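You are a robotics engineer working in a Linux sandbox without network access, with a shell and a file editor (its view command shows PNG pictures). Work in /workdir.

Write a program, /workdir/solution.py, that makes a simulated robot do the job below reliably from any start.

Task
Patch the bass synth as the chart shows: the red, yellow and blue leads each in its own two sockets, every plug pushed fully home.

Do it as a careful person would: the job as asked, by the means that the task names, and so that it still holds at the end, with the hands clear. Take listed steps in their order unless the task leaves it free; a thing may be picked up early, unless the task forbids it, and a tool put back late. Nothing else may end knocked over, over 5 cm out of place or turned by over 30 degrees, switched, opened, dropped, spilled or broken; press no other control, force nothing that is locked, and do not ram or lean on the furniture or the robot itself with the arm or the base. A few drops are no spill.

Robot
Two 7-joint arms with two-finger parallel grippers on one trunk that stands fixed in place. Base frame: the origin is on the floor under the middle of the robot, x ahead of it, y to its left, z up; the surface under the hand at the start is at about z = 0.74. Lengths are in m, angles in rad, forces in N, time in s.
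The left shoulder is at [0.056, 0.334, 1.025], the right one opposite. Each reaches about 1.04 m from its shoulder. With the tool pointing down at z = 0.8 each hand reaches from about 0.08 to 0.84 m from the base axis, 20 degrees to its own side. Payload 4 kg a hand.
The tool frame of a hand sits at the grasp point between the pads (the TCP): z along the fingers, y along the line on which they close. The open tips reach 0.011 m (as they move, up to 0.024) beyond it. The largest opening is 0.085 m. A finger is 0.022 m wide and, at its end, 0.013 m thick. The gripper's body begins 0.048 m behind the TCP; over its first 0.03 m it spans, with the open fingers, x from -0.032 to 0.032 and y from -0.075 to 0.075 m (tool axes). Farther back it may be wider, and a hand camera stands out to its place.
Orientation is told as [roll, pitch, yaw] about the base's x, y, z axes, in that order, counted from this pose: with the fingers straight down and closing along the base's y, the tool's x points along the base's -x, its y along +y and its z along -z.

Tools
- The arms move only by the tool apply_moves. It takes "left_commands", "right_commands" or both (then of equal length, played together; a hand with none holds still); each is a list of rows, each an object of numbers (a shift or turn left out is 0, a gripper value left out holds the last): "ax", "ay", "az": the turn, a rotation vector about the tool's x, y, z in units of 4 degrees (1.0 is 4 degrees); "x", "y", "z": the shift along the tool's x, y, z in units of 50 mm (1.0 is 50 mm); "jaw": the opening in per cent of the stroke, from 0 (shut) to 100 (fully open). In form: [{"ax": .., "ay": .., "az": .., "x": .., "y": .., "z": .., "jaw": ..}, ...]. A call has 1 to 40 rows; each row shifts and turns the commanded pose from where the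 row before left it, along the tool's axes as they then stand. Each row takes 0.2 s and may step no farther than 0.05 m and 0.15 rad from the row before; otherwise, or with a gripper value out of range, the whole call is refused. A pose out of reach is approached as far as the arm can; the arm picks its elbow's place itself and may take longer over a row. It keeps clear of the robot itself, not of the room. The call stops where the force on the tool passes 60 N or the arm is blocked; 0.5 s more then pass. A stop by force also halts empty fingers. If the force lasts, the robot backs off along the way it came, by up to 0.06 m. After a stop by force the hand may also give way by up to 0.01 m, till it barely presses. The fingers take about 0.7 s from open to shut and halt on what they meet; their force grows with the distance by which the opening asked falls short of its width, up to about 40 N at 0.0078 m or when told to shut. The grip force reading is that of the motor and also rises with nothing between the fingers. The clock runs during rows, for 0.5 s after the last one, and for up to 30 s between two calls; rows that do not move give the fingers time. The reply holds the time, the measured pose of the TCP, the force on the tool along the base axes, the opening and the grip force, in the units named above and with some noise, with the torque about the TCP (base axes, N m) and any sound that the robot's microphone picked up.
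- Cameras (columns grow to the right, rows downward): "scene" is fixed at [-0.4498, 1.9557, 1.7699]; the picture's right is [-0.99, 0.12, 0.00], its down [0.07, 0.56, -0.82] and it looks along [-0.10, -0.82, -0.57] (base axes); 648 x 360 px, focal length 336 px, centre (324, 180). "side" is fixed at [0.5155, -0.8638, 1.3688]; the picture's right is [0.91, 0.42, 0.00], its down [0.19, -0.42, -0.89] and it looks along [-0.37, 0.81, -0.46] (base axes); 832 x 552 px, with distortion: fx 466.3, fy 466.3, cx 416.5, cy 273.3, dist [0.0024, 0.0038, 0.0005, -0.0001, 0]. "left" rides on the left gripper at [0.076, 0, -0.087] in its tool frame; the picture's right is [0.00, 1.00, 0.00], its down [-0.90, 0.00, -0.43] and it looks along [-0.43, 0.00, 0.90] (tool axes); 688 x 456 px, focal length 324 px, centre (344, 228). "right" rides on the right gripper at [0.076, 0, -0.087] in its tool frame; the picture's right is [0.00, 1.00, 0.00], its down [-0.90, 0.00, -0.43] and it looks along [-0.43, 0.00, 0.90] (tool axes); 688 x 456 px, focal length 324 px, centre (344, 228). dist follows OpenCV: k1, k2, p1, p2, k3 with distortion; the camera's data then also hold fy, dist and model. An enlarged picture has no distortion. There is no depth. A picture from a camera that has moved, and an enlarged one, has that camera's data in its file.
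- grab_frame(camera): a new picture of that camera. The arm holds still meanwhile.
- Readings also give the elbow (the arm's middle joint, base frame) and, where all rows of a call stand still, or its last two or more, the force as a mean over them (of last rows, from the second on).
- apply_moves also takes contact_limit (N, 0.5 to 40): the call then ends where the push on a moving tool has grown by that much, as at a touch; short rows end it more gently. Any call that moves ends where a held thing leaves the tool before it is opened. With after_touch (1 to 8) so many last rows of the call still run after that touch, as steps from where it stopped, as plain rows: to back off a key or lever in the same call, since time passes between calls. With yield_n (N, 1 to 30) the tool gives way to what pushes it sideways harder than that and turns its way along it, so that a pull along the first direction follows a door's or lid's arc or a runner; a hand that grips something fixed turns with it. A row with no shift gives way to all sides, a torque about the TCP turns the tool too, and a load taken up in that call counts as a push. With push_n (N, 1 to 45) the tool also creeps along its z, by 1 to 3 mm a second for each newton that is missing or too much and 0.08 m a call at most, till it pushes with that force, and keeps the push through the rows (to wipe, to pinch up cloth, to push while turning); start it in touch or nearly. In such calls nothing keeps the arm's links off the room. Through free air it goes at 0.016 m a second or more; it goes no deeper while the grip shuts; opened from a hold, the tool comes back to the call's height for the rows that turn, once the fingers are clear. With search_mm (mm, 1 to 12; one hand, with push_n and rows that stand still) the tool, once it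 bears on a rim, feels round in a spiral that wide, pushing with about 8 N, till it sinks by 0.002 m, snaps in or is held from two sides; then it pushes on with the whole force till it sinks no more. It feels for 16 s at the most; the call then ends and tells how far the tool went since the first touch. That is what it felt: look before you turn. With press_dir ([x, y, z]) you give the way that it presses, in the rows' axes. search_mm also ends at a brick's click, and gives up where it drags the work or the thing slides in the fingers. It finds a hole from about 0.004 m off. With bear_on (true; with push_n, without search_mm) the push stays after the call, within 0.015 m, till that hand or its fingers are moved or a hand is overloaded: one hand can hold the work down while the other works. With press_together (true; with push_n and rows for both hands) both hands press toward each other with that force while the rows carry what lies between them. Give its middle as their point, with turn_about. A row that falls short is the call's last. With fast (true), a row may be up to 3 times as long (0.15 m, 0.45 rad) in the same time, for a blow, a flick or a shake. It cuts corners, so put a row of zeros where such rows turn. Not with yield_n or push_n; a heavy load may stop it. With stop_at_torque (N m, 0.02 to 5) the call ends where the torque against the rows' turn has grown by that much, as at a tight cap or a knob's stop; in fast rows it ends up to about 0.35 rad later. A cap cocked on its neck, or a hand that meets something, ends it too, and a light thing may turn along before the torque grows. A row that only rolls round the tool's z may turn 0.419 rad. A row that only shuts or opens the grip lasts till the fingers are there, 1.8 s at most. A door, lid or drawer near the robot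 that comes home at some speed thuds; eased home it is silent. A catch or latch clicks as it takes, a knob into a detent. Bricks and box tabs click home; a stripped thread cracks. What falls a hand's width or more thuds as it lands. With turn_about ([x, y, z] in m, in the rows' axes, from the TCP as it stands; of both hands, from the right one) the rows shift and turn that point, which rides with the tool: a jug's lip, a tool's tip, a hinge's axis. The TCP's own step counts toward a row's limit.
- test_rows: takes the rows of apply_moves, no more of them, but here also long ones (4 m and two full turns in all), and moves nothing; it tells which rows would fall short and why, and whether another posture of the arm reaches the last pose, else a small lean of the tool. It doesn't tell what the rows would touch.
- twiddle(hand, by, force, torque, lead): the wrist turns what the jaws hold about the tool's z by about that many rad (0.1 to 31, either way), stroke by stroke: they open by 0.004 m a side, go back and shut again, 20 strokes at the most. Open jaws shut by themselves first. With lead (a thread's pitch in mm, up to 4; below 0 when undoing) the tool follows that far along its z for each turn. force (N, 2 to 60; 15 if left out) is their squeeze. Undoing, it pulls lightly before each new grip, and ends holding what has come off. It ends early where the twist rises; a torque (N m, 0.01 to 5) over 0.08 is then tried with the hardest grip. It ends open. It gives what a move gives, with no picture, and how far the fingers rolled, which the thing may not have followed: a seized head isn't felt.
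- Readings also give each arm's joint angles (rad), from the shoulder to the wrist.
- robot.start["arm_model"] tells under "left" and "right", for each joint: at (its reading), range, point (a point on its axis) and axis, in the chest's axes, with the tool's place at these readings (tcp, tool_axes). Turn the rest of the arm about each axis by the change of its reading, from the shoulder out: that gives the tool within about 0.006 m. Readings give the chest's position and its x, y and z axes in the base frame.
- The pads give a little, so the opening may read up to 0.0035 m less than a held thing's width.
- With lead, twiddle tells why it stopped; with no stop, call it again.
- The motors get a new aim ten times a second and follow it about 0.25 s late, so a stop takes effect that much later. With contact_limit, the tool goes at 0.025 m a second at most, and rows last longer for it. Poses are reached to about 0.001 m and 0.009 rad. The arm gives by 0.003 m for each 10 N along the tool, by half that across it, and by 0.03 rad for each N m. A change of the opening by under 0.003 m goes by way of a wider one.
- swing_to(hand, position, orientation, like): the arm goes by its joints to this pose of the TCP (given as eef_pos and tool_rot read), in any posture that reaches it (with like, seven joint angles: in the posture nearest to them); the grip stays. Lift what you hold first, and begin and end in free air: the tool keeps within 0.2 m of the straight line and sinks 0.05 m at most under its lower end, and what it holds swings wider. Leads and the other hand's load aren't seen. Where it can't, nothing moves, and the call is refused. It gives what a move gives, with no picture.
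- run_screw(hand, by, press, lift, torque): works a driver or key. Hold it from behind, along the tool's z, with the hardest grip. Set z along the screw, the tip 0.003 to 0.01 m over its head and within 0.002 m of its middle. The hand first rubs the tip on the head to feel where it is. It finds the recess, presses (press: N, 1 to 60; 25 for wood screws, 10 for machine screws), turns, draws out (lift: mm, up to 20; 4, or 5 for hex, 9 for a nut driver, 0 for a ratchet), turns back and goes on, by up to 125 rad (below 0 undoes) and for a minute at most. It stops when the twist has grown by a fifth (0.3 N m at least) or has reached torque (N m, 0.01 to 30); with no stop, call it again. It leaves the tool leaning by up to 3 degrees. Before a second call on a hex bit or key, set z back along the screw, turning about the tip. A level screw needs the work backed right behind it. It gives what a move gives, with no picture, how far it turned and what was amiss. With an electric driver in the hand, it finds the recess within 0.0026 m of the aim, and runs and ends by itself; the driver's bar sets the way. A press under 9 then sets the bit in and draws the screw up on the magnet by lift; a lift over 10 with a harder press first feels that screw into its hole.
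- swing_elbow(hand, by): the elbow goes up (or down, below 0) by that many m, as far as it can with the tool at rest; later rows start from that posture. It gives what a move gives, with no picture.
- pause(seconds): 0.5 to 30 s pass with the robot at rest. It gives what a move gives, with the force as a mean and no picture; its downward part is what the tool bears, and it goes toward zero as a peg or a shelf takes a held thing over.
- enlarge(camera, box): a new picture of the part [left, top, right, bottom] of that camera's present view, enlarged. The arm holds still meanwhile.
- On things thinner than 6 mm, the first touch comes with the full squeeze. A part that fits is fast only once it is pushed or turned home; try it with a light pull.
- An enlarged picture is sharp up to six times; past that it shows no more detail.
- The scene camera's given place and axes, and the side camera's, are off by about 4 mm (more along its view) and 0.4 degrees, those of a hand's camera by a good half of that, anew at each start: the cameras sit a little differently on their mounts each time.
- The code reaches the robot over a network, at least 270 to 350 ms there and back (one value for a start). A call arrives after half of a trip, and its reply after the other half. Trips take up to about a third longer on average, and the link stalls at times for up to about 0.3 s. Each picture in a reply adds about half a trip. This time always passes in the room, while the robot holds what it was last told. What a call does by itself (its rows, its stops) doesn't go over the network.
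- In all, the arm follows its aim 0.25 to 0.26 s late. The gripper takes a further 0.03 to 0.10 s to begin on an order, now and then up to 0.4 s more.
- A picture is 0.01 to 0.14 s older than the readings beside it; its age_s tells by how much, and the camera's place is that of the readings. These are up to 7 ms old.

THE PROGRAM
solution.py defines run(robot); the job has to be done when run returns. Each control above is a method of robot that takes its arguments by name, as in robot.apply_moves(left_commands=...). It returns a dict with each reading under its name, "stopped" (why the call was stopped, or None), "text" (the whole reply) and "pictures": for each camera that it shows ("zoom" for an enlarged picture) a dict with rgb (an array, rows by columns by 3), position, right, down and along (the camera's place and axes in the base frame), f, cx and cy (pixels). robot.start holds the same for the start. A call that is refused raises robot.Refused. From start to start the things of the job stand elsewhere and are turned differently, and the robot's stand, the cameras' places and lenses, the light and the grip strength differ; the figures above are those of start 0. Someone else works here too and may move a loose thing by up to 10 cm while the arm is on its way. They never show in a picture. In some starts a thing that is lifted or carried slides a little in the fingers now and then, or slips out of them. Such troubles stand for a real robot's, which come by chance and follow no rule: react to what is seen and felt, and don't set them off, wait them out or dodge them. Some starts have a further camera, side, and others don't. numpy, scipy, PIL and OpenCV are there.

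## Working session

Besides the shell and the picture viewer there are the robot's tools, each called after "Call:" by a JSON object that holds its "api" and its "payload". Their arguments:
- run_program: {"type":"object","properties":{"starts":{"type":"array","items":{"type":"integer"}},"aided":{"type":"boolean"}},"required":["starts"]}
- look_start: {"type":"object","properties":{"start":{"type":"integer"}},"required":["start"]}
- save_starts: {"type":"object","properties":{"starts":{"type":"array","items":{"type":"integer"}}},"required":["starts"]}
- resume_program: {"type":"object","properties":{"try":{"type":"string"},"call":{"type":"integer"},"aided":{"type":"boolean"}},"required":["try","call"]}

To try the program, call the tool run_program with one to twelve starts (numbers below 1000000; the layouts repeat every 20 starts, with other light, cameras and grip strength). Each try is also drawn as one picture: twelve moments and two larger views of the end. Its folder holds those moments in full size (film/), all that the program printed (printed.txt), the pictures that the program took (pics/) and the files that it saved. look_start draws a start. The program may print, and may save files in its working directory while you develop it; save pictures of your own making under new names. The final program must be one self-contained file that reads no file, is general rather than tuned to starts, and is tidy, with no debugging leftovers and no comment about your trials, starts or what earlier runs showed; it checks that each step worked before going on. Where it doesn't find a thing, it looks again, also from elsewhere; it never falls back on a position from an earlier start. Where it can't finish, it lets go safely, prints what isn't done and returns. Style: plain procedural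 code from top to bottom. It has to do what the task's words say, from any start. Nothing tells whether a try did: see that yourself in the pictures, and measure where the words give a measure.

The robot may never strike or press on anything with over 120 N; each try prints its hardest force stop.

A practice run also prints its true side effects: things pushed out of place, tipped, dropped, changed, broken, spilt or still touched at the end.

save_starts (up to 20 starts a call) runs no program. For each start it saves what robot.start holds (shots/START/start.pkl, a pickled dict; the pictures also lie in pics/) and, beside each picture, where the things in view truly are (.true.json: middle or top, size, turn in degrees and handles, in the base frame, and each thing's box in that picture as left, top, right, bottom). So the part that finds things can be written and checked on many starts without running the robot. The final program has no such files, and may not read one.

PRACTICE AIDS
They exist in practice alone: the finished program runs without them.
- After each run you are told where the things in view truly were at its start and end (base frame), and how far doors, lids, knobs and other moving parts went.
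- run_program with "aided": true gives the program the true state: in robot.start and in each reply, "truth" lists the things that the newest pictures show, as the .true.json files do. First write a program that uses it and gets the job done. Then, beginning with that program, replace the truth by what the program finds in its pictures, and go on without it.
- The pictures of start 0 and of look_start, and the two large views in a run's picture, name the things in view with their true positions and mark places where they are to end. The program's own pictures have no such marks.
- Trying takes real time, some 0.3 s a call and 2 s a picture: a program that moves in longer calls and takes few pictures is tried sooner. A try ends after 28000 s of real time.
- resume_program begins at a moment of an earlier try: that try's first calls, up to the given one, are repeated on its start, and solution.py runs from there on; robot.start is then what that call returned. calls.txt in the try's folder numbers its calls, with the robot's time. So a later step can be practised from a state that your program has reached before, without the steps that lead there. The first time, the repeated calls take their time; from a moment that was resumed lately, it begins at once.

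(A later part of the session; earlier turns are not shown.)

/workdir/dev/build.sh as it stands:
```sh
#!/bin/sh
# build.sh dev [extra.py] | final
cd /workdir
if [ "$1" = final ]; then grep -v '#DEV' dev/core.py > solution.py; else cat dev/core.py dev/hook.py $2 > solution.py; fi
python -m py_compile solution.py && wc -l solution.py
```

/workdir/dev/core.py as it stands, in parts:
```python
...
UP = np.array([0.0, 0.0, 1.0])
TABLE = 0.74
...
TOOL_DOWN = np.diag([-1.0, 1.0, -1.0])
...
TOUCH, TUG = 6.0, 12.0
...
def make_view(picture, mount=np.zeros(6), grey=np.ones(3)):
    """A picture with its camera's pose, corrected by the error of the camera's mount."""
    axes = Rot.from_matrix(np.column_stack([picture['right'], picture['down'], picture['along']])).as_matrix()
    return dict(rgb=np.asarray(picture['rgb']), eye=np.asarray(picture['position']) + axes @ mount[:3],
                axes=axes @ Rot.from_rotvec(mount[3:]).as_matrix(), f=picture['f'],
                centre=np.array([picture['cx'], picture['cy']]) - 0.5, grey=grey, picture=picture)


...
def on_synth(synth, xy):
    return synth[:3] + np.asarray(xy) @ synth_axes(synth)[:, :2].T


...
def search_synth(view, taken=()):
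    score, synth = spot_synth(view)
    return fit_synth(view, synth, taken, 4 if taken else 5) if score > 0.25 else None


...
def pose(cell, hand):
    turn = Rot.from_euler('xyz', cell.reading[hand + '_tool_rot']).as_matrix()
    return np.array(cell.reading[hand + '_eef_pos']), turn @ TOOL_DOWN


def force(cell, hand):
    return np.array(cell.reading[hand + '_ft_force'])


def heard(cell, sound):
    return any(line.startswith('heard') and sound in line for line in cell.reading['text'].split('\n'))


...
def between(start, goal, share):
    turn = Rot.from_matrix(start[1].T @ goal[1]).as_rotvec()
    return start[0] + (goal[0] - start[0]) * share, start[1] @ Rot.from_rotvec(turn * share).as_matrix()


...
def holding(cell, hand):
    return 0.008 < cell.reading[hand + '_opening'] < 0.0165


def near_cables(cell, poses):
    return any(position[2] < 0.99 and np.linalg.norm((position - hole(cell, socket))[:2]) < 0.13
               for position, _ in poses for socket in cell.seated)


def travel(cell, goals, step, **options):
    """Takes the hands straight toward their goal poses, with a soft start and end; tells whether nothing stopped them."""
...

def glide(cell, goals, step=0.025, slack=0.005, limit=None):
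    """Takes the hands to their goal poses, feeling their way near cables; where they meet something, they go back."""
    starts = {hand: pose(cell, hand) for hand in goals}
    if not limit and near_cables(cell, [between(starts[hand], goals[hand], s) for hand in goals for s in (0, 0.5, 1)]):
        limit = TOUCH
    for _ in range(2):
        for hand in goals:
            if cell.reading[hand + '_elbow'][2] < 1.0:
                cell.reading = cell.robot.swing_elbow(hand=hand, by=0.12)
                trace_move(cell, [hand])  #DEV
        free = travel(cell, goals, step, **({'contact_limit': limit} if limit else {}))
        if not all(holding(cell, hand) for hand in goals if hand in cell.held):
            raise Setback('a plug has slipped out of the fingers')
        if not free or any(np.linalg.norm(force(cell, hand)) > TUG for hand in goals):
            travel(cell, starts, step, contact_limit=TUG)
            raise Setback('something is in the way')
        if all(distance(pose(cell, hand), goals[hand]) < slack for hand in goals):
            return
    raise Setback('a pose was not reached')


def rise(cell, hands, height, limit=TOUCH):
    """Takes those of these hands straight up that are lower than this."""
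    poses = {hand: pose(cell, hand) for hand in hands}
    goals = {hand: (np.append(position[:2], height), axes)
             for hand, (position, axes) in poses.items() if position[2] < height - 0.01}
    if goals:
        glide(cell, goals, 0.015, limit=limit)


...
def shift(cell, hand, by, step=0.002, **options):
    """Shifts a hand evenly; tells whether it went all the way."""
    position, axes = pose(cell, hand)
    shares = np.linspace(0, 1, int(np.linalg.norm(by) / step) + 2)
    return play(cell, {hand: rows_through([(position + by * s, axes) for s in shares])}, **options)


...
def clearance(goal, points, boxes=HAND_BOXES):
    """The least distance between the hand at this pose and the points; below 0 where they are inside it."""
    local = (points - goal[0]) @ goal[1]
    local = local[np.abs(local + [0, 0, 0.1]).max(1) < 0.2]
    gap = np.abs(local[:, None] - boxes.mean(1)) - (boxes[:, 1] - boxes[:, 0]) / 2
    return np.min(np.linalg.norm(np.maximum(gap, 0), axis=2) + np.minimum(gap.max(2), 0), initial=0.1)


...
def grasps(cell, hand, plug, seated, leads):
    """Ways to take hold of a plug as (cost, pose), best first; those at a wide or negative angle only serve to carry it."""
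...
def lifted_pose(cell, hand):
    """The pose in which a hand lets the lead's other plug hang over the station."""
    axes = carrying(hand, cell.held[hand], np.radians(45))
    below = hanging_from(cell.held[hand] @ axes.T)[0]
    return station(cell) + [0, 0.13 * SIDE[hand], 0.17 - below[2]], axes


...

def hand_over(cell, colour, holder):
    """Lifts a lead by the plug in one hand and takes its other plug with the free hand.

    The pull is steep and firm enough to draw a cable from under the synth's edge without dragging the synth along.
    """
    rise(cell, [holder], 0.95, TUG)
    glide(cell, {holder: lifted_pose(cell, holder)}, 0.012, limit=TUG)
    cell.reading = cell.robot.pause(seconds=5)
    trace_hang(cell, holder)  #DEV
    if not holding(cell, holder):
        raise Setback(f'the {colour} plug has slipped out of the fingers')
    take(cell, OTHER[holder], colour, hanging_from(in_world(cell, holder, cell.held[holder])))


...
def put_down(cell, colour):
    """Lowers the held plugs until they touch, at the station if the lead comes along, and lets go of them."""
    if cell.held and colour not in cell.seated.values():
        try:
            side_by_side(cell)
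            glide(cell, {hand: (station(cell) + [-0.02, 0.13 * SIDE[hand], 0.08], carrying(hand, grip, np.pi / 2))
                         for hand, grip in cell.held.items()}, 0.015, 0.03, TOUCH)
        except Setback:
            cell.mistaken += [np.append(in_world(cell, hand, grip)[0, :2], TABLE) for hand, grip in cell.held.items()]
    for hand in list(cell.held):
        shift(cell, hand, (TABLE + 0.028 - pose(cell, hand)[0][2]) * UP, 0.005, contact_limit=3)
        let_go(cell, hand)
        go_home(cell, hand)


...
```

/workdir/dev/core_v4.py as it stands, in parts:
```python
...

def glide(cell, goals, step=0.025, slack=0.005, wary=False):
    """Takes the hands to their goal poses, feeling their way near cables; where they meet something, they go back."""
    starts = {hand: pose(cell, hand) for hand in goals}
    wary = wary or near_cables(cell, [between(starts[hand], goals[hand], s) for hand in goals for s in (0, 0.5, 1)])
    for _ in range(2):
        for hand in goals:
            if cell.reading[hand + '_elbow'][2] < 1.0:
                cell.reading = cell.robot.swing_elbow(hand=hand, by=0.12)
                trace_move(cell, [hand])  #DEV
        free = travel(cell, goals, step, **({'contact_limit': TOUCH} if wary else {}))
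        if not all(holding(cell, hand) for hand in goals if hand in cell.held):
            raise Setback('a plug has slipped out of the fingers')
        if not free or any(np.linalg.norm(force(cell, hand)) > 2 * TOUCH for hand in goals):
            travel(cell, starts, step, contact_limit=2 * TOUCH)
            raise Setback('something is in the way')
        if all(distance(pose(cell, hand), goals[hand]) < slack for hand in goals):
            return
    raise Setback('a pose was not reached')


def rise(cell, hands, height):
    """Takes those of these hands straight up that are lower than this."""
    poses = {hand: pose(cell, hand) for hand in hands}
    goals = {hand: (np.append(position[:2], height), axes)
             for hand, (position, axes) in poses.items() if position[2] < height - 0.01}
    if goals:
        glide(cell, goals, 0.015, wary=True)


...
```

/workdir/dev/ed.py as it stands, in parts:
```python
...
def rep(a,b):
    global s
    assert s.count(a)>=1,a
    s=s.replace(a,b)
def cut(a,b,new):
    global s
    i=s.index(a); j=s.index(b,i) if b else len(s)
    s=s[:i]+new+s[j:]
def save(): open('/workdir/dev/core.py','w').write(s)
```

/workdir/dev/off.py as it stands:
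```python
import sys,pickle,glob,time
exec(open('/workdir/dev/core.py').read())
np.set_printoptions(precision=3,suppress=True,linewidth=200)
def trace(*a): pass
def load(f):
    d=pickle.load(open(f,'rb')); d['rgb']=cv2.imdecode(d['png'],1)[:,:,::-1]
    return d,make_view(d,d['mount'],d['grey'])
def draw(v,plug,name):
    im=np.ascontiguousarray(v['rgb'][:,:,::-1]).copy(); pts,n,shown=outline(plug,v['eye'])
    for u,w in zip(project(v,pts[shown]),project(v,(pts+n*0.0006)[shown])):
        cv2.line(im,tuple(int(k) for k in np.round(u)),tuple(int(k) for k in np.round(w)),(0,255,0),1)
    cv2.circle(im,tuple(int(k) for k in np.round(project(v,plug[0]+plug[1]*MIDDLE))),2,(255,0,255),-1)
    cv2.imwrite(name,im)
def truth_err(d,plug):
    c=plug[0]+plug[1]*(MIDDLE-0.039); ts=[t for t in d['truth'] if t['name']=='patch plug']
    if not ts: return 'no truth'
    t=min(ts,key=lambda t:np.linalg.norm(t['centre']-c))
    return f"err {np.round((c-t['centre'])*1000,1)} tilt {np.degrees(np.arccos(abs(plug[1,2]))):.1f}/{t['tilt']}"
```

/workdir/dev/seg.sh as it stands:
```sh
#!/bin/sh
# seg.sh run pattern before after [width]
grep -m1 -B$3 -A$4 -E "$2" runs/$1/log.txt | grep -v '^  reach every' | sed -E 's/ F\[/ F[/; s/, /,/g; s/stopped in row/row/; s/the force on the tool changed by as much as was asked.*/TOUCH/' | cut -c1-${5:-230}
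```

```bash
cd /workdir && sh dev/seg.sh 023_start39 'FIT last look 1.000 \[\[0.4399' 14 32 250
```

```text
[v014 right sight_plug]
~139.3 #48 travel<glide<sight_plug R [0.4784,-0.1271,0.9581] F[1.1,0.8,0.0] o0.0236 q[-0.9,1.5,-1.8,1.9,0.9,0.9,0.7] e1.06 
[v015 right sight_plug]
 FIT sight 1.000 [[0.4405,0.0364,0.8842],[-0.2656,-0.5712,-0.7766]] d [11.9,-5.8,-29.6] deg 39.046 TRUE err [1.1,-1.0,1.1] tilt 39.046 39
~143.9 #51 travel<glide<sight_plug R [0.4546,-0.0791,1.0235] F[0.2,0.3,-0.5] o0.0236 q[-0.4,0.8,-1.6,1.6,0.7,1.2,-0.0] e1.33 
[v016 right sight_plug]
~146.6 #53 travel<glide<sight_plug R [0.3598,-0.0401,1.025] F[0.1,-0.2,0.1] o0.0236 q[-0.4,0.6,-1.7,1.8,0.7,1.1,-0.2] e1.36 
[v017 right sight_plug]
 FIT sight 1.000 [[0.4407,0.0366,0.8837],[-0.2607,-0.5556,-0.7896]] d [0.2,0.1,-0.4] deg 1.198 TRUE err [1.3,-0.7,0.5] tilt 37.855 39
~150.1 #56 travel<glide<close_on R [0.4316,-0.0062,1.0044] F[-0.3,0.5,-0.2] o0.0236 q[-0.2,0.8,-1.5,1.7,0.8,1.1,-0.2] e1.34 
~151.8 #57 travel<glide<close_on R [0.435,0.0169,0.9401] F[0.1,-1.0,-0.5] o0.0236 q[-0.1,0.8,-1.4,1.7,0.9,1.0,-0.2] e1.31 
[v018 right close_on]
 FIT last look 1.000 [[0.4399,0.037,0.8822],[-0.2607,-0.5737,-0.7765]] d [-0.8,0.5,-1.5] deg 1.280 TRUE err [0.5,-0.4,-0.9] tilt 39.060 39
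~153.9 #59 travel<glide<close_on R [0.4354,0.0213,0.9301] F[1.0,0.9,0.4] o0.0236 q[-0.1,0.8,-1.3,1.7,0.9,1.0,-0.3] e1.31 
~156.1 #60 shift<close_on<take R [0.4372,0.0286,0.9115] F[-0.3,-0.1,-0.7] o0.0236 q[-0.1,0.9,-1.3,1.7,0.9,0.9,-0.3] e1.30 
~158.2 #61 shift<close_on<take R [0.4391,0.0302,0.9025] F[0.8,-0.5,-0.6] o0.0236 q[-0.1,0.9,-1.3,1.7,1.0,0.9,-0.3] e1.30 
  short [-0.0556,-0.9326,0.8806]
~159.5 #62 set_jaw<close_on<take R [0.439,0.0302,0.9025] F[-0.6,0.3,-0.5] o0.0003 q[-0.1,0.9,-1.3,1.7,1.0,0.9,-0.3] e1.30 
~160.8 #63 set_jaw<close_on<take R [0.439,0.0302,0.9025] F[0.0,0.0,-1.0] o0.024 q[-0.1,0.9,-1.3,1.7,1.0,0.9,-0.3] e1.30 
~162.9 #64 shift<close_on<take R [0.4336,0.0149,0.949] F[-0.9,0.0,0.5] o0.024 q[-0.1,0.8,-1.4,1.7,0.9,1.0,-0.2] e1.31 
~165.7 #66 travel<glide<sight_plug R [0.3617,-0.0438,1.023] F[0.5,0.1,-0.6] o0.024 q[-0.4,0.6,-1.7,1.9,0.7,1.1,-0.2] e1.36 
[v019 right sight_plug]
~168.3 #68 travel<glide<sight_plug R [0.4529,-0.0828,1.0192] F[0.2,0.5,-0.1] o0.024 q[-0.5,0.8,-1.6,1.7,0.8,1.2,-0.0] e1.32 
[v020 right sight_plug]
 FIT sight 0.864 [[0.4397,0.0415,0.8735],[-0.2682,-0.5434,-0.7955]] d [-1.0,5.0,-10.2] deg 0.884 TRUE err [0.2,2.5,-9.8] tilt 37.301 39
~171.5 #71 travel<glide<close_on R [0.4287,-0.0036,0.9942] F[0.2,-0.9,-0.6] o0.024 q[-0.2,0.8,-1.5,1.7,0.8,1.1,-0.2] e1.33 
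~173.4 #72 travel<glide<close_on R [0.4345,0.0233,0.93] F[-0.3,-0.5,0.0] o0.024 q[-0.1,0.9,-1.3,1.7,0.9,0.9,-0.3] e1.31 
[v021 right close_on]
 FIT last look 1.000 [[0.4395,0.0428,0.8767],[-0.2761,-0.589,-0.7595]] d [-0.2,1.3,3.2] deg 3.359 TRUE err [0.9,-1.8,-5.1] tilt 40.581 38
~177.0 #75 travel<glide<sight_plug R [0.3618,-0.0413,1.013] F[-0.5,-0.3,-0.5] o0.024 q[-0.4,0.7,-1.7,1.9,0.7,1.0,-0.2] e1.36 
[v022 right sight_plug]
~179.6 #77 travel<glide<sight_plug R [0.4509,-0.0798,1.0071] F[-0.7,-0.9,0.5] o0.024 q[-0.5,0.8,-1.6,1.7,0.8,1.1,-0.0] e1.32 
[v023 right sight_plug]
 FIT sight None
~182.2 #80 travel<glide<sight_plug R [0.4524,-0.077,1.0082] F[-0.3,0.1,-0.6] o0.024 q[-0.5,0.8,-1.6,1.7,0.8,1.1,-0.0] e1.32 
[v024 right sight_plug]
~184.8 #82 travel<glide<sight_plug R [0.3588,-0.042,1.0116] F[-0.8,-1.1,-0.3] o0.024 q[-0.4,0.7,-1.7,1.9,0.7,1.0,-0.2] e1.36 
[v025 right sight_plug]
 FIT sight 1.000 [[0.4404,0.0385,0.8831],[-0.2651,-0.5573,-0.7868]] d [0.7,-3.0,9.5] deg 0.953 TRUE err [2.0,-0.8,-0.1] tilt 38.110 39
~188.2 #85 travel<glide<close_on R [0.4299,-0.0005,1.0038] F[-0.2,-0.7,-0.3] o0.024 q[-0.2,0.8,-1.5,1.7,0.8,1.1,-0.2] e1.33 
```

```bash
cd /workdir && python - <<'EOF'
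from PIL import Image
ims=[Image.open(f'runs/023_start39/f{n:03d}.jpg') for n in (16,17,18,19,20,21)]
w,h=ims[0].size; print([i.size for i in ims])
s=0.66
W,H=int(w*s),int(h*s)
im=Image.new('RGB',(W*3,H*2))
for k,i in enumerate(ims): im.paste(i.resize((W,H)),((k%3)*W,(k//3)*H))
im.save('/tmp/m.png'); print(im.size)
EOF
```

```text
[(688, 456), (688, 456), (688, 456), (688, 456), (688, 456), (688, 456)]
(1362, 600)
```

View /tmp/m.png

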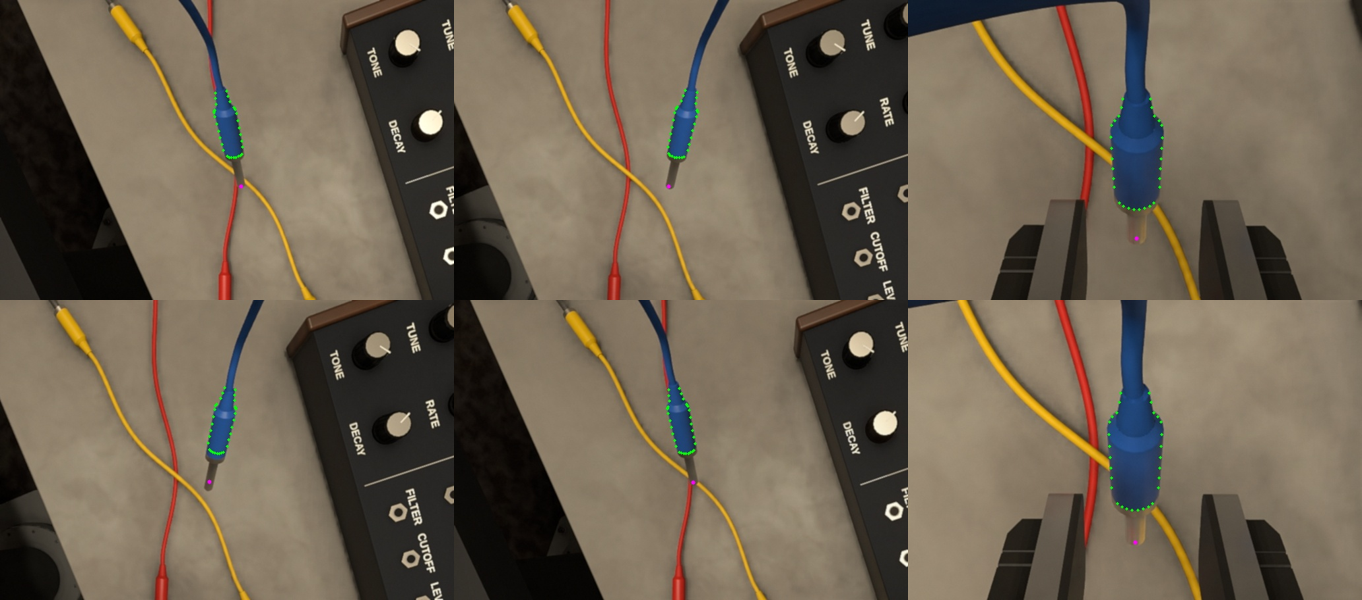

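```bash
cd /workdir && cat > /tmp/miss.py <<'EOF'
import re,glob,numpy as np
rows=[]
for f in sorted(glob.glob('runs/0[12]*_start*/log.txt')):
    run=f.split('/')[1]
    if int(run[:3])<13: continue
    L=open(f).read().split('\n'); last=None
    for i,l in enumerate(L):
        m=re.match(r' FIT last look ([\d.]+) (\[\[.*?\]\]) d (\[.*?\])',l)
        if m: last=(float(m[1]),np.array(eval(m[2])),np.array(eval(m[3])),i)
        m=re.match(r'~\S+ #\d+ set_jaw<close_on<take ([LR]) .* o([\d.]+) ',l)
        if m and last is not None and last[1][0,2]>0.8:
            side=1 if m[1]=='L' else -1
            p=last[1]
            rows.append((run,m[1],float(m[2]),np.degrees(np.arcsin(p[1,1]*side)),np.degrees(np.arcsin(p[1,0])),p[0]))
            last=None
rows.sort(key=lambda r:-r[3])
print(len(rows), 'misses', sum(r[2]<0.008 for r in rows))
for r in rows[:30]: print(r[0],r[1],r[2],round(r[3]),round(r[4]),r[5])
print('misses:')
for r in rows:
    if r[2]<0.008: print(r[0],r[1],r[2],round(r[3]),round(r[4]),r[5])
print(np.percentile([r[3] for r in rows],[0,10,25,50,75,90,100]))
EOF
python /tmp/miss.py
```

```text
157 misses 5
023_start59 R 0.0132 36 -21 [0.4569 0.0756 0.8294]
023_start39 R 0.0128 35 -13 [0.4711 0.0401 0.9158]
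023_start39 R 0.0003 35 -15 [0.4399 0.037  0.8822]
023_start39 R 0.0001 35 -15 [0.4457 0.0366 0.8785]
023_start39 R 0.0002 35 -15 [0.4458 0.0363 0.8769]
023_start39 R 0.0 35 -15 [0.4465 0.0373 0.8787]
023_start99 R 0.0126 34 -16 [0.4251 0.0636 0.8303]
014_start19 R 0.0128 21 -10 [0.4332 0.0323 0.8229]
023_start99 R 0.0128 15 -7 [0.4444 0.0622 0.9216]
023_start79 R 0.0135 12 -41 [0.4712 0.0424 0.9223]
017_start30 R 0.0132 9 14 [0.4077 0.0779 0.92  ]
017_start24 L 0.0132 7 -1 [ 0.3846 -0.0576  0.8913]
017_start24 L 0.013 5 0 [ 0.3898 -0.0544  0.894 ]
015_start4 L 0.013 5 -2 [ 0.3884 -0.0515  0.8478]
017_start12 R 0.0134 4 2 [0.3668 0.0574 0.8922]
017_start28 L 0.0132 4 -2 [ 0.3738 -0.0537  0.8927]
016_start8 L 0.0137 4 -2 [ 0.3748 -0.0558  0.8477]
017_start17 L 0.0133 4 -2 [ 0.371  -0.0607  0.8937]
015_start6 L 0.0131 4 -2 [ 0.4155 -0.048   0.8477]
017_start29 R 0.013 4 14 [0.3789 0.0704 0.9174]
016_start15 L 0.0132 4 -2 [ 0.3746 -0.0571  0.8482]
017_start26 L 0.0132 4 -2 [ 0.3956 -0.0582  0.8935]
016_start17 R 0.0129 3 37 [0.355  0.0889 0.8552]
016_start17 L 0.0132 3 -2 [ 0.3746 -0.058   0.8485]
016_start12 L 0.0001 2 2 [ 0.3938 -0.0376  0.8557]
016_start12 R 0.0128 2 2 [0.3634 0.0535 0.8419]
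016_start17 L 0.0133 1 -3 [ 0.3786 -0.0346  0.8616]
015_start1 R 0.013 1 -2 [0.3761 0.2176 0.8388]
017_start24 L 0.0132 1 -4 [ 0.3931 -0.0315  0.909 ]
015_start17 L 0.0129 1 -4 [ 0.3751 -0.0307  0.8614]
misses:
023_start39 R 0.0003 35 -15 [0.4399 0.037  0.8822]
023_start39 R 0.0001 35 -15 [0.4457 0.0366 0.8785]
023_start39 R 0.0002 35 -15 [0.4458 0.0363 0.8769]
023_start39 R 0.0 35 -15 [0.4465 0.0373 0.8787]
016_start12 L 0.0001 2 2 [ 0.3938 -0.0376  0.8557]
[-25.48025331  -4.42993852  -0.96261438  -0.22918373   0.22918373
   4.30352291  36.42001343]
```

```bash
cd /workdir && cat > /tmp/x_pull.py <<'EOF'

def _run(robot):
    cell = SimpleNamespace(robot=robot, reading=robot.pause(seconds=0.5), seated={}, held={})
    hand = 'left'
    def where():
        r = robot.grab_frame(camera='right')
        return [(t['centre'], t.get('yaw')) for t in r['truth'] if t['name'] in ('bass synth', 'bass synth tone knob')]
    print(where())
    position, axes = pose(cell, hand)
    travel(cell, {hand: (np.append(position[:2], 0.95), axes)}, 0.015, contact_limit=4)
    f1 = force(cell, hand)
    cell.reading = robot.pause(seconds=0.5)
    f = force(cell, hand); position = pose(cell, hand)[0]
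    anchor = position + f / f[2] * (TABLE - position[2])
    print('blocked at', position, f1, f, 'anchor', anchor, where())
    length = np.linalg.norm(position - anchor)
    over = np.append(anchor[:2] + OFFSET, TABLE + length - 0.02)
    travel(cell, {hand: (over, axes)}, 0.015, contact_limit=6)
    print('over', pose(cell, hand)[0], force(cell, hand), where())
    out = []
    while pose(cell, hand)[0][2] < 1.17:
        shift(cell, hand, 0.02 * UP, 0.005, contact_limit=15)
        out.append((round(float(pose(cell, hand)[0][2]), 2), round(float(np.linalg.norm(force(cell, hand))), 1), heard(cell, 'thud')))
    print(out, pose(cell, hand)[0], where(), cell.reading['left_opening'])
    robot.pause(seconds=5)
    r = robot.grab_frame(camera='right')
    print([(t['centre'], t['tilt'], t['yaw']) for t in r['truth'] if t['name'] == 'patch plug' and t['centre'][2] > 0.76])
OFFSET = np.array([0.0, 0.0])
EOF
sh dev/build.sh dev /tmp/x_pull.py
```

```text
1464 solution.py
```

Call:
{"api": "resume_program", "payload": {"try": "018_start8179", "call": 39, "aided": true}}

```text
start 8179: the program ran to its end; ended at 149 s after 27 calls; force stops 0; side effects: blue patch a is still touched; picture: runs/024_start8179/film.png
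truly, at the start (base frame, m): patch lead middle [0.416, 0.088, 0.743]; patch plug middle [0.464, 0.258, 0.747], turned 169.0 degrees; patch plug middle [0.349, -0.075, 0.747], turned -24.0 degrees; patch lead middle [0.405, 0.041, 0.745]; patch plug middle [0.365, 0.212, 0.746], turned 14.0 degrees; patch plug middle [0.432, -0.132, 0.746], turned -175.0 degrees; patch lead middle [0.543, 0.094, 0.743]; patch plug middle [0.598, 0.262, 0.747], turned 162.0 degrees; patch plug middle [0.488, -0.073, 0.747], turned -18.0 degrees; diffuser block middle [0.484, -0.427, 0.78], turned -92.0 degrees; diffuser block middle [0.556, -0.425, 0.78], turned -93.0 degrees; diffuser block middle [0.412, -0.426, 0.78], turned -92.0 degrees; bass synth tone knob middle [0.568, 0.05, 0.806], turned to 200.0 degrees (shut 0.0, open 300.0); bass synth decay knob middle [0.569, -0.012, 0.806], turned to 120.0 degrees (shut 0.0, open 300.0); bass synth middle [0.609, -0.077, 0.769], turned -90.0 degrees; bass synth tune knob middle [0.63, 0.051, 0.806], turned to 150.0 degrees (shut 0.0, open 300.0)
truly, at the end (base frame, m): patch lead middle [0.416, 0.088, 0.743]; patch plug middle [0.464, 0.258, 0.747], turned 168.0 degrees; patch plug middle [0.35, -0.075, 0.747], turned -24.0 degrees; patch lead middle [0.405, 0.041, 0.745]; patch plug middle [0.365, 0.212, 0.746], turned 14.0 degrees; patch plug middle [0.431, -0.132, 0.747], turned -175.0 degrees; patch lead middle [0.531, 0.142, 1.016]; patch plug middle [0.541, 0.167, 1.17], turned -88.0 degrees; patch plug middle [0.519, 0.121, 0.851], turned 70.0 degrees; diffuser block middle [0.412, -0.426, 0.78], turned -92.0 degrees; diffuser block middle [0.484, -0.427, 0.78], turned -92.0 degrees; diffuser block middle [0.34, -0.427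, 0.78], turned -86.0 degrees; diffuser block middle [0.556, -0.425, 0.78], turned -93.0 degrees; diffuser block middle [0.412, -0.505, 0.755], turned -90.0 degrees; diffuser block middle [0.484, -0.51, 0.755], turned -93.0 degrees; diffuser block middle [0.34, -0.507, 0.755], turned -91.0 degrees
truly, parts that move: bass synth tone knob turns from 0 (shut) to 300 (open) degrees: 200 at the start, 200 to 200 on the way, 200 at the end; bass synth decay knob turns from 0 (shut) to 300 (open) degrees: 120 at the start, 120 to 120 on the way, 120 at the end; bass synth tune knob turns from 0 (shut) to 300 (open) degrees: 150 at the start, 150 to 150 on the way, 150 at the end; bass synth rate knob turns from 0 (shut) to 300 (open) degrees: 90 at the start, 90 to 90 on the way, 90 at the end
[([0.568, 0.05, 0.806], None)]
blocked at [0.5905 0.2357 0.7958] [-0.5 -3.3 -0.7] [-1.9 -3.2 -1.9] anchor [0.5347 0.1417 0.74  ] [([0.568, 0.05, 0.806], None)]
over [0.5339 0.1431 0.843 ] [0.3 0.5 0.7] [([0.568, 0.05, 0.806], None), ([0.609, -0.077, 0.769], -90.0)]
[(0.86, 1.1, False), (0.88, 1.0, False), (0.9, 5.2, False), (0.92, 7.0, False), (0.94, 6.4, False), (0.96, 8.0, False), (0.98, 7.5, False), (1.0, 8.4, False), (1.02, 6.7, False), (1.04, 4.5, False), (1.06, 9.0, False), (1.08, 8.1, False), (1.1, 0.6, False), (1.12, 0.8, False), (1.14, 1.2, False), (1.16, 1.0, False), (1.18, 1.1, False)] [0.5339 0.1455 1.1809] [] 0.0126
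[([0.541, 0.167, 1.17], 129, -88.0), ([0.519, 0.121, 0.851], 32, 70.0)]
```

```bash
cd /workdir && cat > /tmp/x_pull.py <<'EOF'

def _run(robot):
    cell = SimpleNamespace(robot=robot, reading=robot.pause(seconds=0.5), seated={}, held={})
    hand = 'left'
    def where():
        r = robot.grab_frame(camera='right')
        s = search_synth(make_view(r['pictures']['right']))
        return None if s is None else (np.round(on_synth(s, [0.0, 0.0])[:2], 3), round(np.degrees(s[3]), 1))
    print(where())
    position, axes = pose(cell, hand)
    travel(cell, {hand: (np.append(position[:2], 0.95), axes)}, 0.015, contact_limit=6)
    f1 = force(cell, hand)
    cell.reading = robot.pause(seconds=0.5)
    f = force(cell, hand); position = pose(cell, hand)[0]
    anchor = position + f / f[2] * (TABLE - position[2])
    print('blocked at', position, f1, f, 'anchor', anchor, where())
    length = np.linalg.norm(position - anchor)
    over = np.append(anchor[:2] + OFFSET, TABLE + length - 0.02)
    travel(cell, {hand: (over, axes)}, 0.015, contact_limit=6)
    print('over', pose(cell, hand)[0], force(cell, hand), where())
    out = []
    while pose(cell, hand)[0][2] < 1.17:
        shift(cell, hand, 0.02 * UP, 0.005, contact_limit=15)
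        out.append((round(float(pose(cell, hand)[0][2]), 2), round(float(np.linalg.norm(force(cell, hand))), 1), heard(cell, 'thud')))
    print(out, pose(cell, hand)[0], where(), cell.reading['left_opening'])
    robot.pause(seconds=5)
    r = robot.grab_frame(camera='right')
    print([(t['centre'], t['tilt'], t['yaw']) for t in r['truth'] if t['name'] == 'patch plug' and t['centre'][2] > 0.76])
OFFSET = np.array([0.0, 0.0])
EOF
sh dev/build.sh dev /tmp/x_pull.py
```

```text
1465 solution.py
```

Call:
{"api": "resume_program", "payload": {"try": "018_start8179", "call": 39, "aided": true}}

```text
start 8179: the program ran to its end; ended at 152 s after 25 calls; force stops 0; side effects: blue patch a is still touched; picture: runs/025_start8179/film.png
truly, at the start (base frame, m): patch lead middle [0.416, 0.088, 0.743]; patch plug middle [0.464, 0.258, 0.747], turned 169.0 degrees; patch plug middle [0.349, -0.075, 0.747], turned -24.0 degrees; patch lead middle [0.405, 0.041, 0.745]; patch plug middle [0.365, 0.212, 0.746], turned 14.0 degrees; patch plug middle [0.432, -0.132, 0.746], turned -175.0 degrees; patch lead middle [0.543, 0.094, 0.743]; patch plug middle [0.598, 0.262, 0.747], turned 162.0 degrees; patch plug middle [0.488, -0.073, 0.747], turned -18.0 degrees; diffuser block middle [0.484, -0.427, 0.78], turned -92.0 degrees; diffuser block middle [0.556, -0.425, 0.78], turned -93.0 degrees; diffuser block middle [0.412, -0.426, 0.78], turned -92.0 degrees; bass synth tone knob middle [0.568, 0.05, 0.806], turned to 200.0 degrees (shut 0.0, open 300.0); bass synth decay knob middle [0.569, -0.012, 0.806], turned to 120.0 degrees (shut 0.0, open 300.0); bass synth middle [0.609, -0.077, 0.769], turned -90.0 degrees; bass synth tune knob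 middle [0.63, 0.051, 0.806], turned to 150.0 degrees (shut 0.0, open 300.0)
truly, at the end (base frame, m): patch lead middle [0.416, 0.088, 0.743]; patch plug middle [0.464, 0.258, 0.747], turned 169.0 degrees; patch plug middle [0.349, -0.075, 0.747], turned -24.0 degrees; patch lead middle [0.405, 0.041, 0.745]; patch plug middle [0.365, 0.212, 0.746], turned 14.0 degrees; patch plug middle [0.432, -0.132, 0.746], turned -175.0 degrees; patch lead middle [0.53, 0.155, 0.993]; patch plug middle [0.523, 0.139, 1.161], turned -95.0 degrees; patch plug middle [0.518, 0.136, 0.836], turned 79.0 degrees; diffuser block middle [0.412, -0.426, 0.78], turned -92.0 degrees; diffuser block middle [0.484, -0.427, 0.78], turned -92.0 degrees; diffuser block middle [0.34, -0.427, 0.78], turned -86.0 degrees; diffuser block middle [0.556, -0.425, 0.78], turned -93.0 degrees; diffuser block middle [0.412, -0.505, 0.755], turned -90.0 degrees; diffuser block middle [0.484, -0.51, 0.755], turned -93.0 degrees; diffuser block middle [0.34, -0.507, 0.755], turned -91.0 degrees
truly, parts that move: bass synth tone knob turns from 0 (shut) to 300 (open) degrees: 200 at the start, 200 to 200 on the way, 200 at the end; bass synth decay knob turns from 0 (shut) to 300 (open) degrees: 120 at the start, 120 to 120 on the way, 120 at the end; bass synth tune knob turns from 0 (shut) to 300 (open) degrees: 150 at the start, 150 to 150 on the way, 150 at the end; bass synth rate knob turns from 0 (shut) to 300 (open) degrees: 90 at the start, 90 to 90 on the way, 90 at the end
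(array([ 0.607, -0.077]), np.float64(0.2))
blocked at [0.5895 0.2335 0.8042] [-0.3 -2.8 -0.8] [-1.7 -2.7 -1.5] anchor [0.5167 0.1179 0.74  ] (array([ 0.607, -0.076]), np.float64(0.1))
over [0.5166 0.1181 0.8708] [-0.3 -0.1 -1.1] (array([ 0.607, -0.076]), np.float64(0.1))
[(0.89, 1.7, False), (0.91, 6.7, False), (0.93, 9.7, False), (0.95, 9.3, False), (0.97, 8.3, False), (0.99, 8.9, False), (1.01, 6.8, False), (1.03, 7.5, False), (1.05, 8.3, False), (1.07, 0.3, False), (1.09, 0.7, False), (1.11, 0.9, False), (1.13, 0.5, False), (1.15, 0.8, False), (1.17, 1.3, False)] [0.5161 0.1185 1.1702] (array([ 0.6  , -0.079]), np.float64(3.1)) 0.0128
[([0.523, 0.139, 1.161], 161, -95.0), ([0.518, 0.136, 0.836], 42, 79.0)]
```

```bash
cd /workdir && python - <<'EOF'
exec(open('dev/ed.py').read())
rep('''def glide(cell, goals, step=0.025, slack=0.005, limit=None):''','''def glide(cell, goals, step=0.025, slack=0.005, wary=False):''')
rep('''    if not limit and near_cables(cell, [between(starts[hand], goals[hand], s) for hand in goals for s in (0, 0.5, 1)]):
        limit = TOUCH
''','''    wary = wary or near_cables(cell, [between(starts[hand], goals[hand], s) for hand in goals for s in (0, 0.5, 1)])
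''')
rep('''({'contact_limit': limit} if limit else {})''','''({'contact_limit': TOUCH} if wary else {})''')
rep('''def rise(cell, hands, height, limit=TOUCH):''','''def rise(cell, hands, height):''')
rep('''glide(cell, goals, 0.015, limit=limit)''','''glide(cell, goals, 0.015, wary=True)''')
rep('''0.015, 0.03, TOUCH)''','''0.015, 0.03, wary=True)''')
cut('def hand_over(cell, colour, holder):','    cell.reading = cell.robot.pause(seconds=5)','''def draw_out(cell, hand):
    """Draws a cable from under the synth's edge: straight up, giving way sideways, so that the synth is not dragged along."""
    for _ in range(40):
        pull = force(cell, hand)
        if pose(cell, hand)[0][2] > 1.12 or np.linalg.norm(pull) > TUG or not holding(cell, hand):
            return
        shift(cell, hand, 0.012 * UP + np.clip(pull * [0.006, 0.006, 0], -0.02, 0.02), 0.005, contact_limit=TUG)


def hand_over(cell, colour, holder):
    """Lifts a lead by the plug in one hand and takes its other plug with the free hand."""
    try:
        rise(cell, [holder], 0.95)
        glide(cell, {holder: lifted_pose(cell, holder)}, 0.012, wary=True)
    except Setback:
        draw_out(cell, holder)
        glide(cell, {holder: lifted_pose(cell, holder)}, 0.012, wary=True)
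''')
save()
EOF
sed -n '/^def draw_out/,/^def give_up_grip/p' dev/core.py; cat dev/ed.py; sed -n 1,40p dev/plan.py
```

```text
def draw_out(cell, hand):
    """Draws a cable from under the synth's edge: straight up, giving way sideways, so that the synth is not dragged along."""
    for _ in range(40):
        pull = force(cell, hand)
        if pose(cell, hand)[0][2] > 1.12 or np.linalg.norm(pull) > TUG or not holding(cell, hand):
            return
        shift(cell, hand, 0.012 * UP + np.clip(pull * [0.006, 0.006, 0], -0.02, 0.02), 0.005, contact_limit=TUG)


def hand_over(cell, colour, holder):
    """Lifts a lead by the plug in one hand and takes its other plug with the free hand."""
    try:
        rise(cell, [holder], 0.95)
        glide(cell, {holder: lifted_pose(cell, holder)}, 0.012, wary=True)
    except Setback:
        draw_out(cell, holder)
        glide(cell, {holder: lifted_pose(cell, holder)}, 0.012, wary=True)
    cell.reading = cell.robot.pause(seconds=5)
    trace_hang(cell, holder)  #DEV
    if not holding(cell, holder):
        raise Setback(f'the {colour} plug has slipped out of the fingers')
    take(cell, OTHER[holder], colour, hanging_from(in_world(cell, holder, cell.held[holder])))


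def give_up_grip(cell, hand):
s=open('/workdir/dev/core.py').read()
def rep(a,b):
    global s
    assert s.count(a)>=1,a
    s=s.replace(a,b)
def cut(a,b,new):
    global s
    i=s.index(a); j=s.index(b,i) if b else len(s)
    s=s[:i]+new+s[j:]
def save(): open('/workdir/dev/core.py','w').write(s)
exec(open('/workdir/dev/off.py').read())
import json
for k in range(20):
    st=pickle.load(open(f'/workdir/shots/{k}/start.pkl','rb'))
    sy=[x for x in (search_synth(make_view(st['pictures'][h])) for h in ('right','left')) if x is not None]
    if not sy: print(k,'none'); continue
    sy=sy[0]; sy[2]=NUT_TOP; t={'yaw':np.degrees(sy[3])-90}
    cell=SimpleNamespace(synth=sy,chart={'red':[4,8],'yellow':[7,9],'blue':[1,10]},failed=[])
    t0=time.time(); order=lead_order(cell); t1=time.time()-t0
    out=[];seated=[]
    for c in order:
        cost,turns=best_turns(cell,cell.chart[c],seated)
        for h,s in turns:
            w=approaches(cell,h,nominal_grip(),s,seated)[0]; g=upright(h,nominal_grip(),hole(cell,s)-SHANK*UP,w[1])
            wr=g[0]-WRIST*g[1][:,2]
            out.append(f"{h[0].upper()}>{NAMES[s][:3]} {np.degrees(w[1]):.0f}/{w[0]:.1f}/c{clearance(g,obstacles(cell,seated))*1000:.0f}"+(f"/r{np.linalg.norm(wr-[.056,.334*SIDE[h],1.025]):.2f}/x{wr[0]:.2f}" if w[1]<0.8 else ''))
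            seated=seated+[s]
    print(k,cell.synth[[0,1]],int(t['yaw']+90),*out,f'{t1:.1f}s')
```

```bash
cd /workdir && cat dev/off.py | head -20; cat > /tmp/g.py <<'EOF'
exec(open('/workdir/dev/off.py').read())
import re,glob
def reading_for(hand,pos,axes):
    return {hand+'_eef_pos':list(pos), hand+'_tool_rot':Rot.from_matrix(axes@TOOL_DOWN).as_euler('xyz').tolist()}
d=pickle.load(open('/workdir/runs/023_start39/s090.pkl','rb'))
cell=SimpleNamespace(**d)
lp=lifted_pose(SimpleNamespace(**d),'left')
cell.reading=reading_for('left',*lp)
for plug in ([[0.4405,0.0364,0.8842],[-0.2656,-0.5712,-0.7766]],[[0.4572,0.0759,0.8295],[-0.358,-0.5769,-0.7342]],[[0.471,0.0422,0.9238],[-0.6396,-0.187,-0.7456]],[[0.4332,0.0323,0.8229],[-.17,-.36,-.917]],[[0.4332,0.0323,0.91],[0,-.08,-.997]],[[0.4332,0.0323,0.91],[0.2,-.57,-.8]],[[0.4332,0.0323,0.91],[0,-.57,-.82]]):
    plug=np.array(plug)
    print(plug)
    cable=plug[0]-0.04*plug[1]+np.arange(0.02,0.15,0.015)[:,None]*UP
    for cost,goal in grasps(cell,'right',plug,[],np.zeros((0,3)))[:14]:
        y=goal[1][:,1]; z=goal[1][:,2]
        ang=np.degrees(np.arctan2(-(goal[1].T@plug[1])[0],(goal[1].T@plug[1])[2]))
        print(f'   cost {cost:.2f} angle {ang:.0f} z {z} az {np.degrees(np.arctan2(-y[0],y[1])):.0f} clear {clearance(goal,cable)*1000:.0f}')
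EOF
python /tmp/g.py
```

```text
import sys,pickle,glob,time
exec(open('/workdir/dev/core.py').read())
np.set_printoptions(precision=3,suppress=True,linewidth=200)
def trace(*a): pass
def load(f):
    d=pickle.load(open(f,'rb')); d['rgb']=cv2.imdecode(d['png'],1)[:,:,::-1]
    return d,make_view(d,d['mount'],d['grey'])
def draw(v,plug,name):
    im=np.ascontiguousarray(v['rgb'][:,:,::-1]).copy(); pts,n,shown=outline(plug,v['eye'])
    for u,w in zip(project(v,pts[shown]),project(v,(pts+n*0.0006)[shown])):
        cv2.line(im,tuple(int(k) for k in np.round(u)),tuple(int(k) for k in np.round(w)),(0,255,0),1)
    cv2.circle(im,tuple(int(k) for k in np.round(project(v,plug[0]+plug[1]*MIDDLE))),2,(255,0,255),-1)
    cv2.imwrite(name,im)
def truth_err(d,plug):
    c=plug[0]+plug[1]*(MIDDLE-0.039); ts=[t for t in d['truth'] if t['name']=='patch plug']
    if not ts: return 'no truth'
    t=min(ts,key=lambda t:np.linalg.norm(t['centre']-c))
    return f"err {np.round((c-t['centre'])*1000,1)} tilt {np.degrees(np.arccos(abs(plug[1,2]))):.1f}/{t['tilt']}"
[[ 0.441  0.036  0.884]
 [-0.266 -0.571 -0.777]]
   cost 0.04 angle 57 z [ 0.078  0.302 -0.95 ] az -112 clear -15
   cost 0.05 angle 57 z [-0.03   0.339 -0.94 ] az -106 clear -11
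   cost 0.11 angle 57 z [-0.145  0.364 -0.92 ] az -99 clear -5
   cost 0.15 angle 57 z [ 0.182  0.254 -0.95 ] az -118 clear -15
   cost 0.21 angle 57 z [-0.266  0.377 -0.887] az -92 clear 4
   cost 0.35 angle 57 z [-0.393  0.372 -0.841] az -84 clear 12
   cost 0.41 angle 50 z [-0.281  0.261 -0.923] az -92 clear 1
   cost 0.77 angle 50 z [-0.398  0.257 -0.881] az -84 clear 6
   cost 0.91 angle 57 z [-0.525  0.347 -0.777] az -74 clear 18
   cost 1.15 angle 90 z [ 0.137  0.775 -0.617] az -106 clear 44
   cost 1.21 angle 90 z [ 0.     0.806 -0.592] az -99 clear 44
   cost 1.28 angle 90 z [ 0.266  0.731 -0.629] az -112 clear 43
   cost 1.29 angle 50 z [-0.518  0.234 -0.823] az -74 clear 9
   cost 1.31 angle 90 z [-0.145  0.82  -0.554] az -92 clear 44
[[ 0.457  0.076  0.83 ]
 [-0.358 -0.577 -0.734]]
   cost 0.11 angle 57 z [-0.084  0.312 -0.946] az -110 clear -7
   cost 0.20 angle 57 z [-0.195  0.345 -0.918] az -103 clear 2
   cost 0.33 angle 57 z [-0.315  0.366 -0.876] az -96 clear 10
   cost 0.45 angle 50 z [-0.23   0.232 -0.945] az -103 clear -0
   cost 0.68 angle 50 z [-0.34   0.25  -0.907] az -96 clear 3
   cost 0.71 angle 57 z [-0.444  0.37  -0.816] az -87 clear 14
   cost 1.17 angle 50 z [-0.458  0.254 -0.852] az -87 clear 5
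   cost 1.20 angle 90 z [ 0.254  0.697 -0.671] az -115 clear 36
   cost 1.21 angle 90 z [ 0.132  0.747 -0.651] az -110 clear 38
   cost 1.30 angle 90 z [-0.     0.786 -0.618] az -103 clear 41
   cost 1.37 angle 57 z [-0.579  0.351 -0.736] az -77 clear 18
   cost 1.43 angle 90 z [-0.143  0.811 -0.567] az -96 clear 43
   cost 1.47 angle 57 z [ 0.559 -0.314 -0.767] az -163 clear 16
   cost 1.49 angle 50 z [ 0.458 -0.371 -0.808] az -163 clear 7
[[ 0.471  0.042  0.924]
 [-0.64  -0.187 -0.746]]
   cost 0.36 angle 57 z [ 0.084  0.414 -0.906] az -143 clear 3
   cost 0.42 angle 57 z [ 0.004  0.508 -0.861] az -136 clear 12
   cost 0.51 angle 57 z [-0.095  0.595 -0.798] az -127 clear 15
   cost 0.56 angle 50 z [-0.016  0.351 -0.936] az -143 clear 0
   cost 0.60 angle 57 z [-0.213  0.666 -0.715] az -115 clear 19
   cost 0.62 angle 50 z [-0.089  0.437 -0.895] az -136 clear 4
   cost 0.71 angle 50 z [-0.18   0.516 -0.838] az -127 clear 6
   cost 0.80 angle 50 z [-0.287  0.581 -0.761] az -115 clear 10
   cost 1.22 angle 57 z [ 0.149  0.315 -0.937] az -150 clear -5
   cost 1.70 angle 50 z [ 0.043  0.261 -0.964] az -150 clear -5
   cost 1.70 angle 90 z [ 0.161  0.916 -0.368] az -115 clear 44
   cost 1.79 angle 90 z [ 0.302  0.831 -0.468] az -127 clear 44
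   cost 1.98 angle 90 z [ 0.42   0.727 -0.543] az -136 clear 44
   cost 1.99 angle 90 z [ 0.593  0.497 -0.633] az -150 clear 40
[[ 0.433  0.032  0.823]
 [-0.17  -0.36  -0.917]]
   cost 0.03 angle 57 z [ 0.042  0.566 -0.823] az -102 clear -2
   cost 0.04 angle 57 z [ 0.171  0.527 -0.832] az -111 clear -3
   cost 0.04 angle 57 z [-0.093  0.584 -0.806] az -94 clear -1
   cost 0.08 angle 57 z [ 0.292  0.47  -0.832] az -119 clear -3
   cost 0.09 angle 57 z [-0.23   0.582 -0.78 ] az -85 clear 1
   cost 0.16 angle 57 z [-0.367  0.557 -0.744] az -75 clear 6
   cost 0.17 angle 57 z [ 0.404  0.396 -0.824] az -128 clear -2
   cost 0.23 angle 50 z [ 0.013  0.464 -0.885] az -102 clear -14
   cost 0.24 angle 50 z [ 0.131  0.429 -0.893] az -111 clear -17
   cost 0.24 angle 50 z [-0.109  0.481 -0.869] az -94 clear -8
   cost 0.25 angle 57 z [-0.5    0.509 -0.701] az -65 clear 12
   cost 0.28 angle 50 z [ 0.242  0.377 -0.894] az -119 clear -17
   cost 0.29 angle 50 z [-0.235  0.479 -0.845] az -85 clear -4
   cost 0.36 angle 50 z [-0.36   0.457 -0.813] az -75 clear 1
[[ 0.433  0.032  0.91 ]
 [ 0.    -0.08  -0.997]]
   cost 0.00 angle 57 z [ 0.     0.793 -0.61 ] az -90 clear 24
   cost 0.01 angle 57 z [ 0.145  0.78  -0.609] az -100 clear 24
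   cost 0.01 angle 57 z [-0.145  0.78  -0.609] az -80 clear 24
   cost 0.04 angle 57 z [-0.286  0.742 -0.606] az -70 clear 25
   cost 0.08 angle 57 z [-0.418  0.681 -0.601] az -60 clear 25
   cost 0.17 angle 57 z [-0.538  0.598 -0.594] az -50 clear 26
   cost 0.20 angle 50 z [ 0.     0.712 -0.702] az -90 clear 9
   cost 0.21 angle 50 z [ 0.133  0.701 -0.701] az -100 clear 9
   cost 0.21 angle 50 z [-0.133  0.701 -0.701] az -80 clear 9
   cost 0.23 angle 57 z [ 0.286  0.742 -0.606] az -110 clear 25
   cost 0.24 angle 50 z [-0.261  0.667 -0.698] az -70 clear 9
   cost 0.24 angle 50 z [ 0.261  0.667 -0.698] az -110 clear 9
   cost 0.28 angle 50 z [-0.382  0.611 -0.694] az -60 clear 10
   cost 0.35 angle 50 z [-0.492  0.534 -0.688] az -50 clear 10
[[ 0.433  0.032  0.91 ]
 [ 0.2   -0.57  -0.8  ]]
   cost 0.02 angle 57 z [-0.008  0.353 -0.938] az -77 clear -16
   cost 0.06 angle 57 z [ 0.109  0.374 -0.924] az -83 clear -9
   cost 0.11 angle 57 z [-0.121  0.32  -0.942] az -70 clear -16
   cost 0.14 angle 57 z [-0.229  0.274 -0.937] az -64 clear -15
   cost 0.14 angle 57 z [ 0.231  0.381 -0.898] az -90 clear -1
   cost 0.27 angle 57 z [ 0.357  0.372 -0.86 ] az -98 clear 7
   cost 0.47 angle 50 z [ 0.355  0.257 -0.902] az -98 clear 4
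   cost 0.49 angle 57 z [-0.332  0.216 -0.921] az -57 clear -8
   cost 0.50 angle 57 z [ 0.486  0.343 -0.807] az -107 clear 14
   cost 0.65 angle 50 z [ 0.473  0.23  -0.853] az -107 clear 9
   cost 1.12 angle 90 z [-0.14   0.792 -0.599] az -77 clear 45
   cost 1.14 angle 90 z [-0.274  0.752 -0.604] az -70 clear 44
   cost 1.16 angle 90 z [ 0.     0.816 -0.582] az -83 clear 45
   cost 1.18 angle 57 z [ 0.613  0.291 -0.738] az -118 clear 21
[[ 0.433  0.032  0.91 ]
 [ 0.    -0.57  -0.82 ]]
   cost 0.00 angle 57 z [ 0.     0.377 -0.925] az -90 clear -18
   cost 0.02 angle 57 z [ 0.12  0.37 -0.92] az -97 clear -16
   cost 0.02 angle 57 z [-0.12  0.37 -0.92] az -83 clear -16
   cost 0.09 angle 57 z [-0.24   0.348 -0.905] az -76 clear -7
   cost 0.09 angle 57 z [ 0.24   0.348 -0.905] az -104 clear -7
   cost 0.21 angle 57 z [ 0.359  0.311 -0.879] az -111 clear -2
   cost 0.25 angle 57 z [-0.359  0.311 -0.879] az -69 clear -2
   cost 0.39 angle 57 z [ 0.475  0.256 -0.84 ] az -120 clear 6
   cost 0.55 angle 50 z [ 0.434  0.151 -0.887] az -120 clear 4
   cost 0.80 angle 57 z [-0.475  0.256 -0.84 ] az -60 clear 6
   cost 1.01 angle 50 z [ 0.535  0.083 -0.839] az -129 clear 11
   cost 1.01 angle 57 z [ 0.586  0.181 -0.788] az -129 clear 13
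   cost 1.08 angle 50 z [ 0.328  0.201 -0.922] az -111 clear -2
   cost 1.10 angle 90 z [ 0.    0.82 -0.57] az -90 clear 45
```

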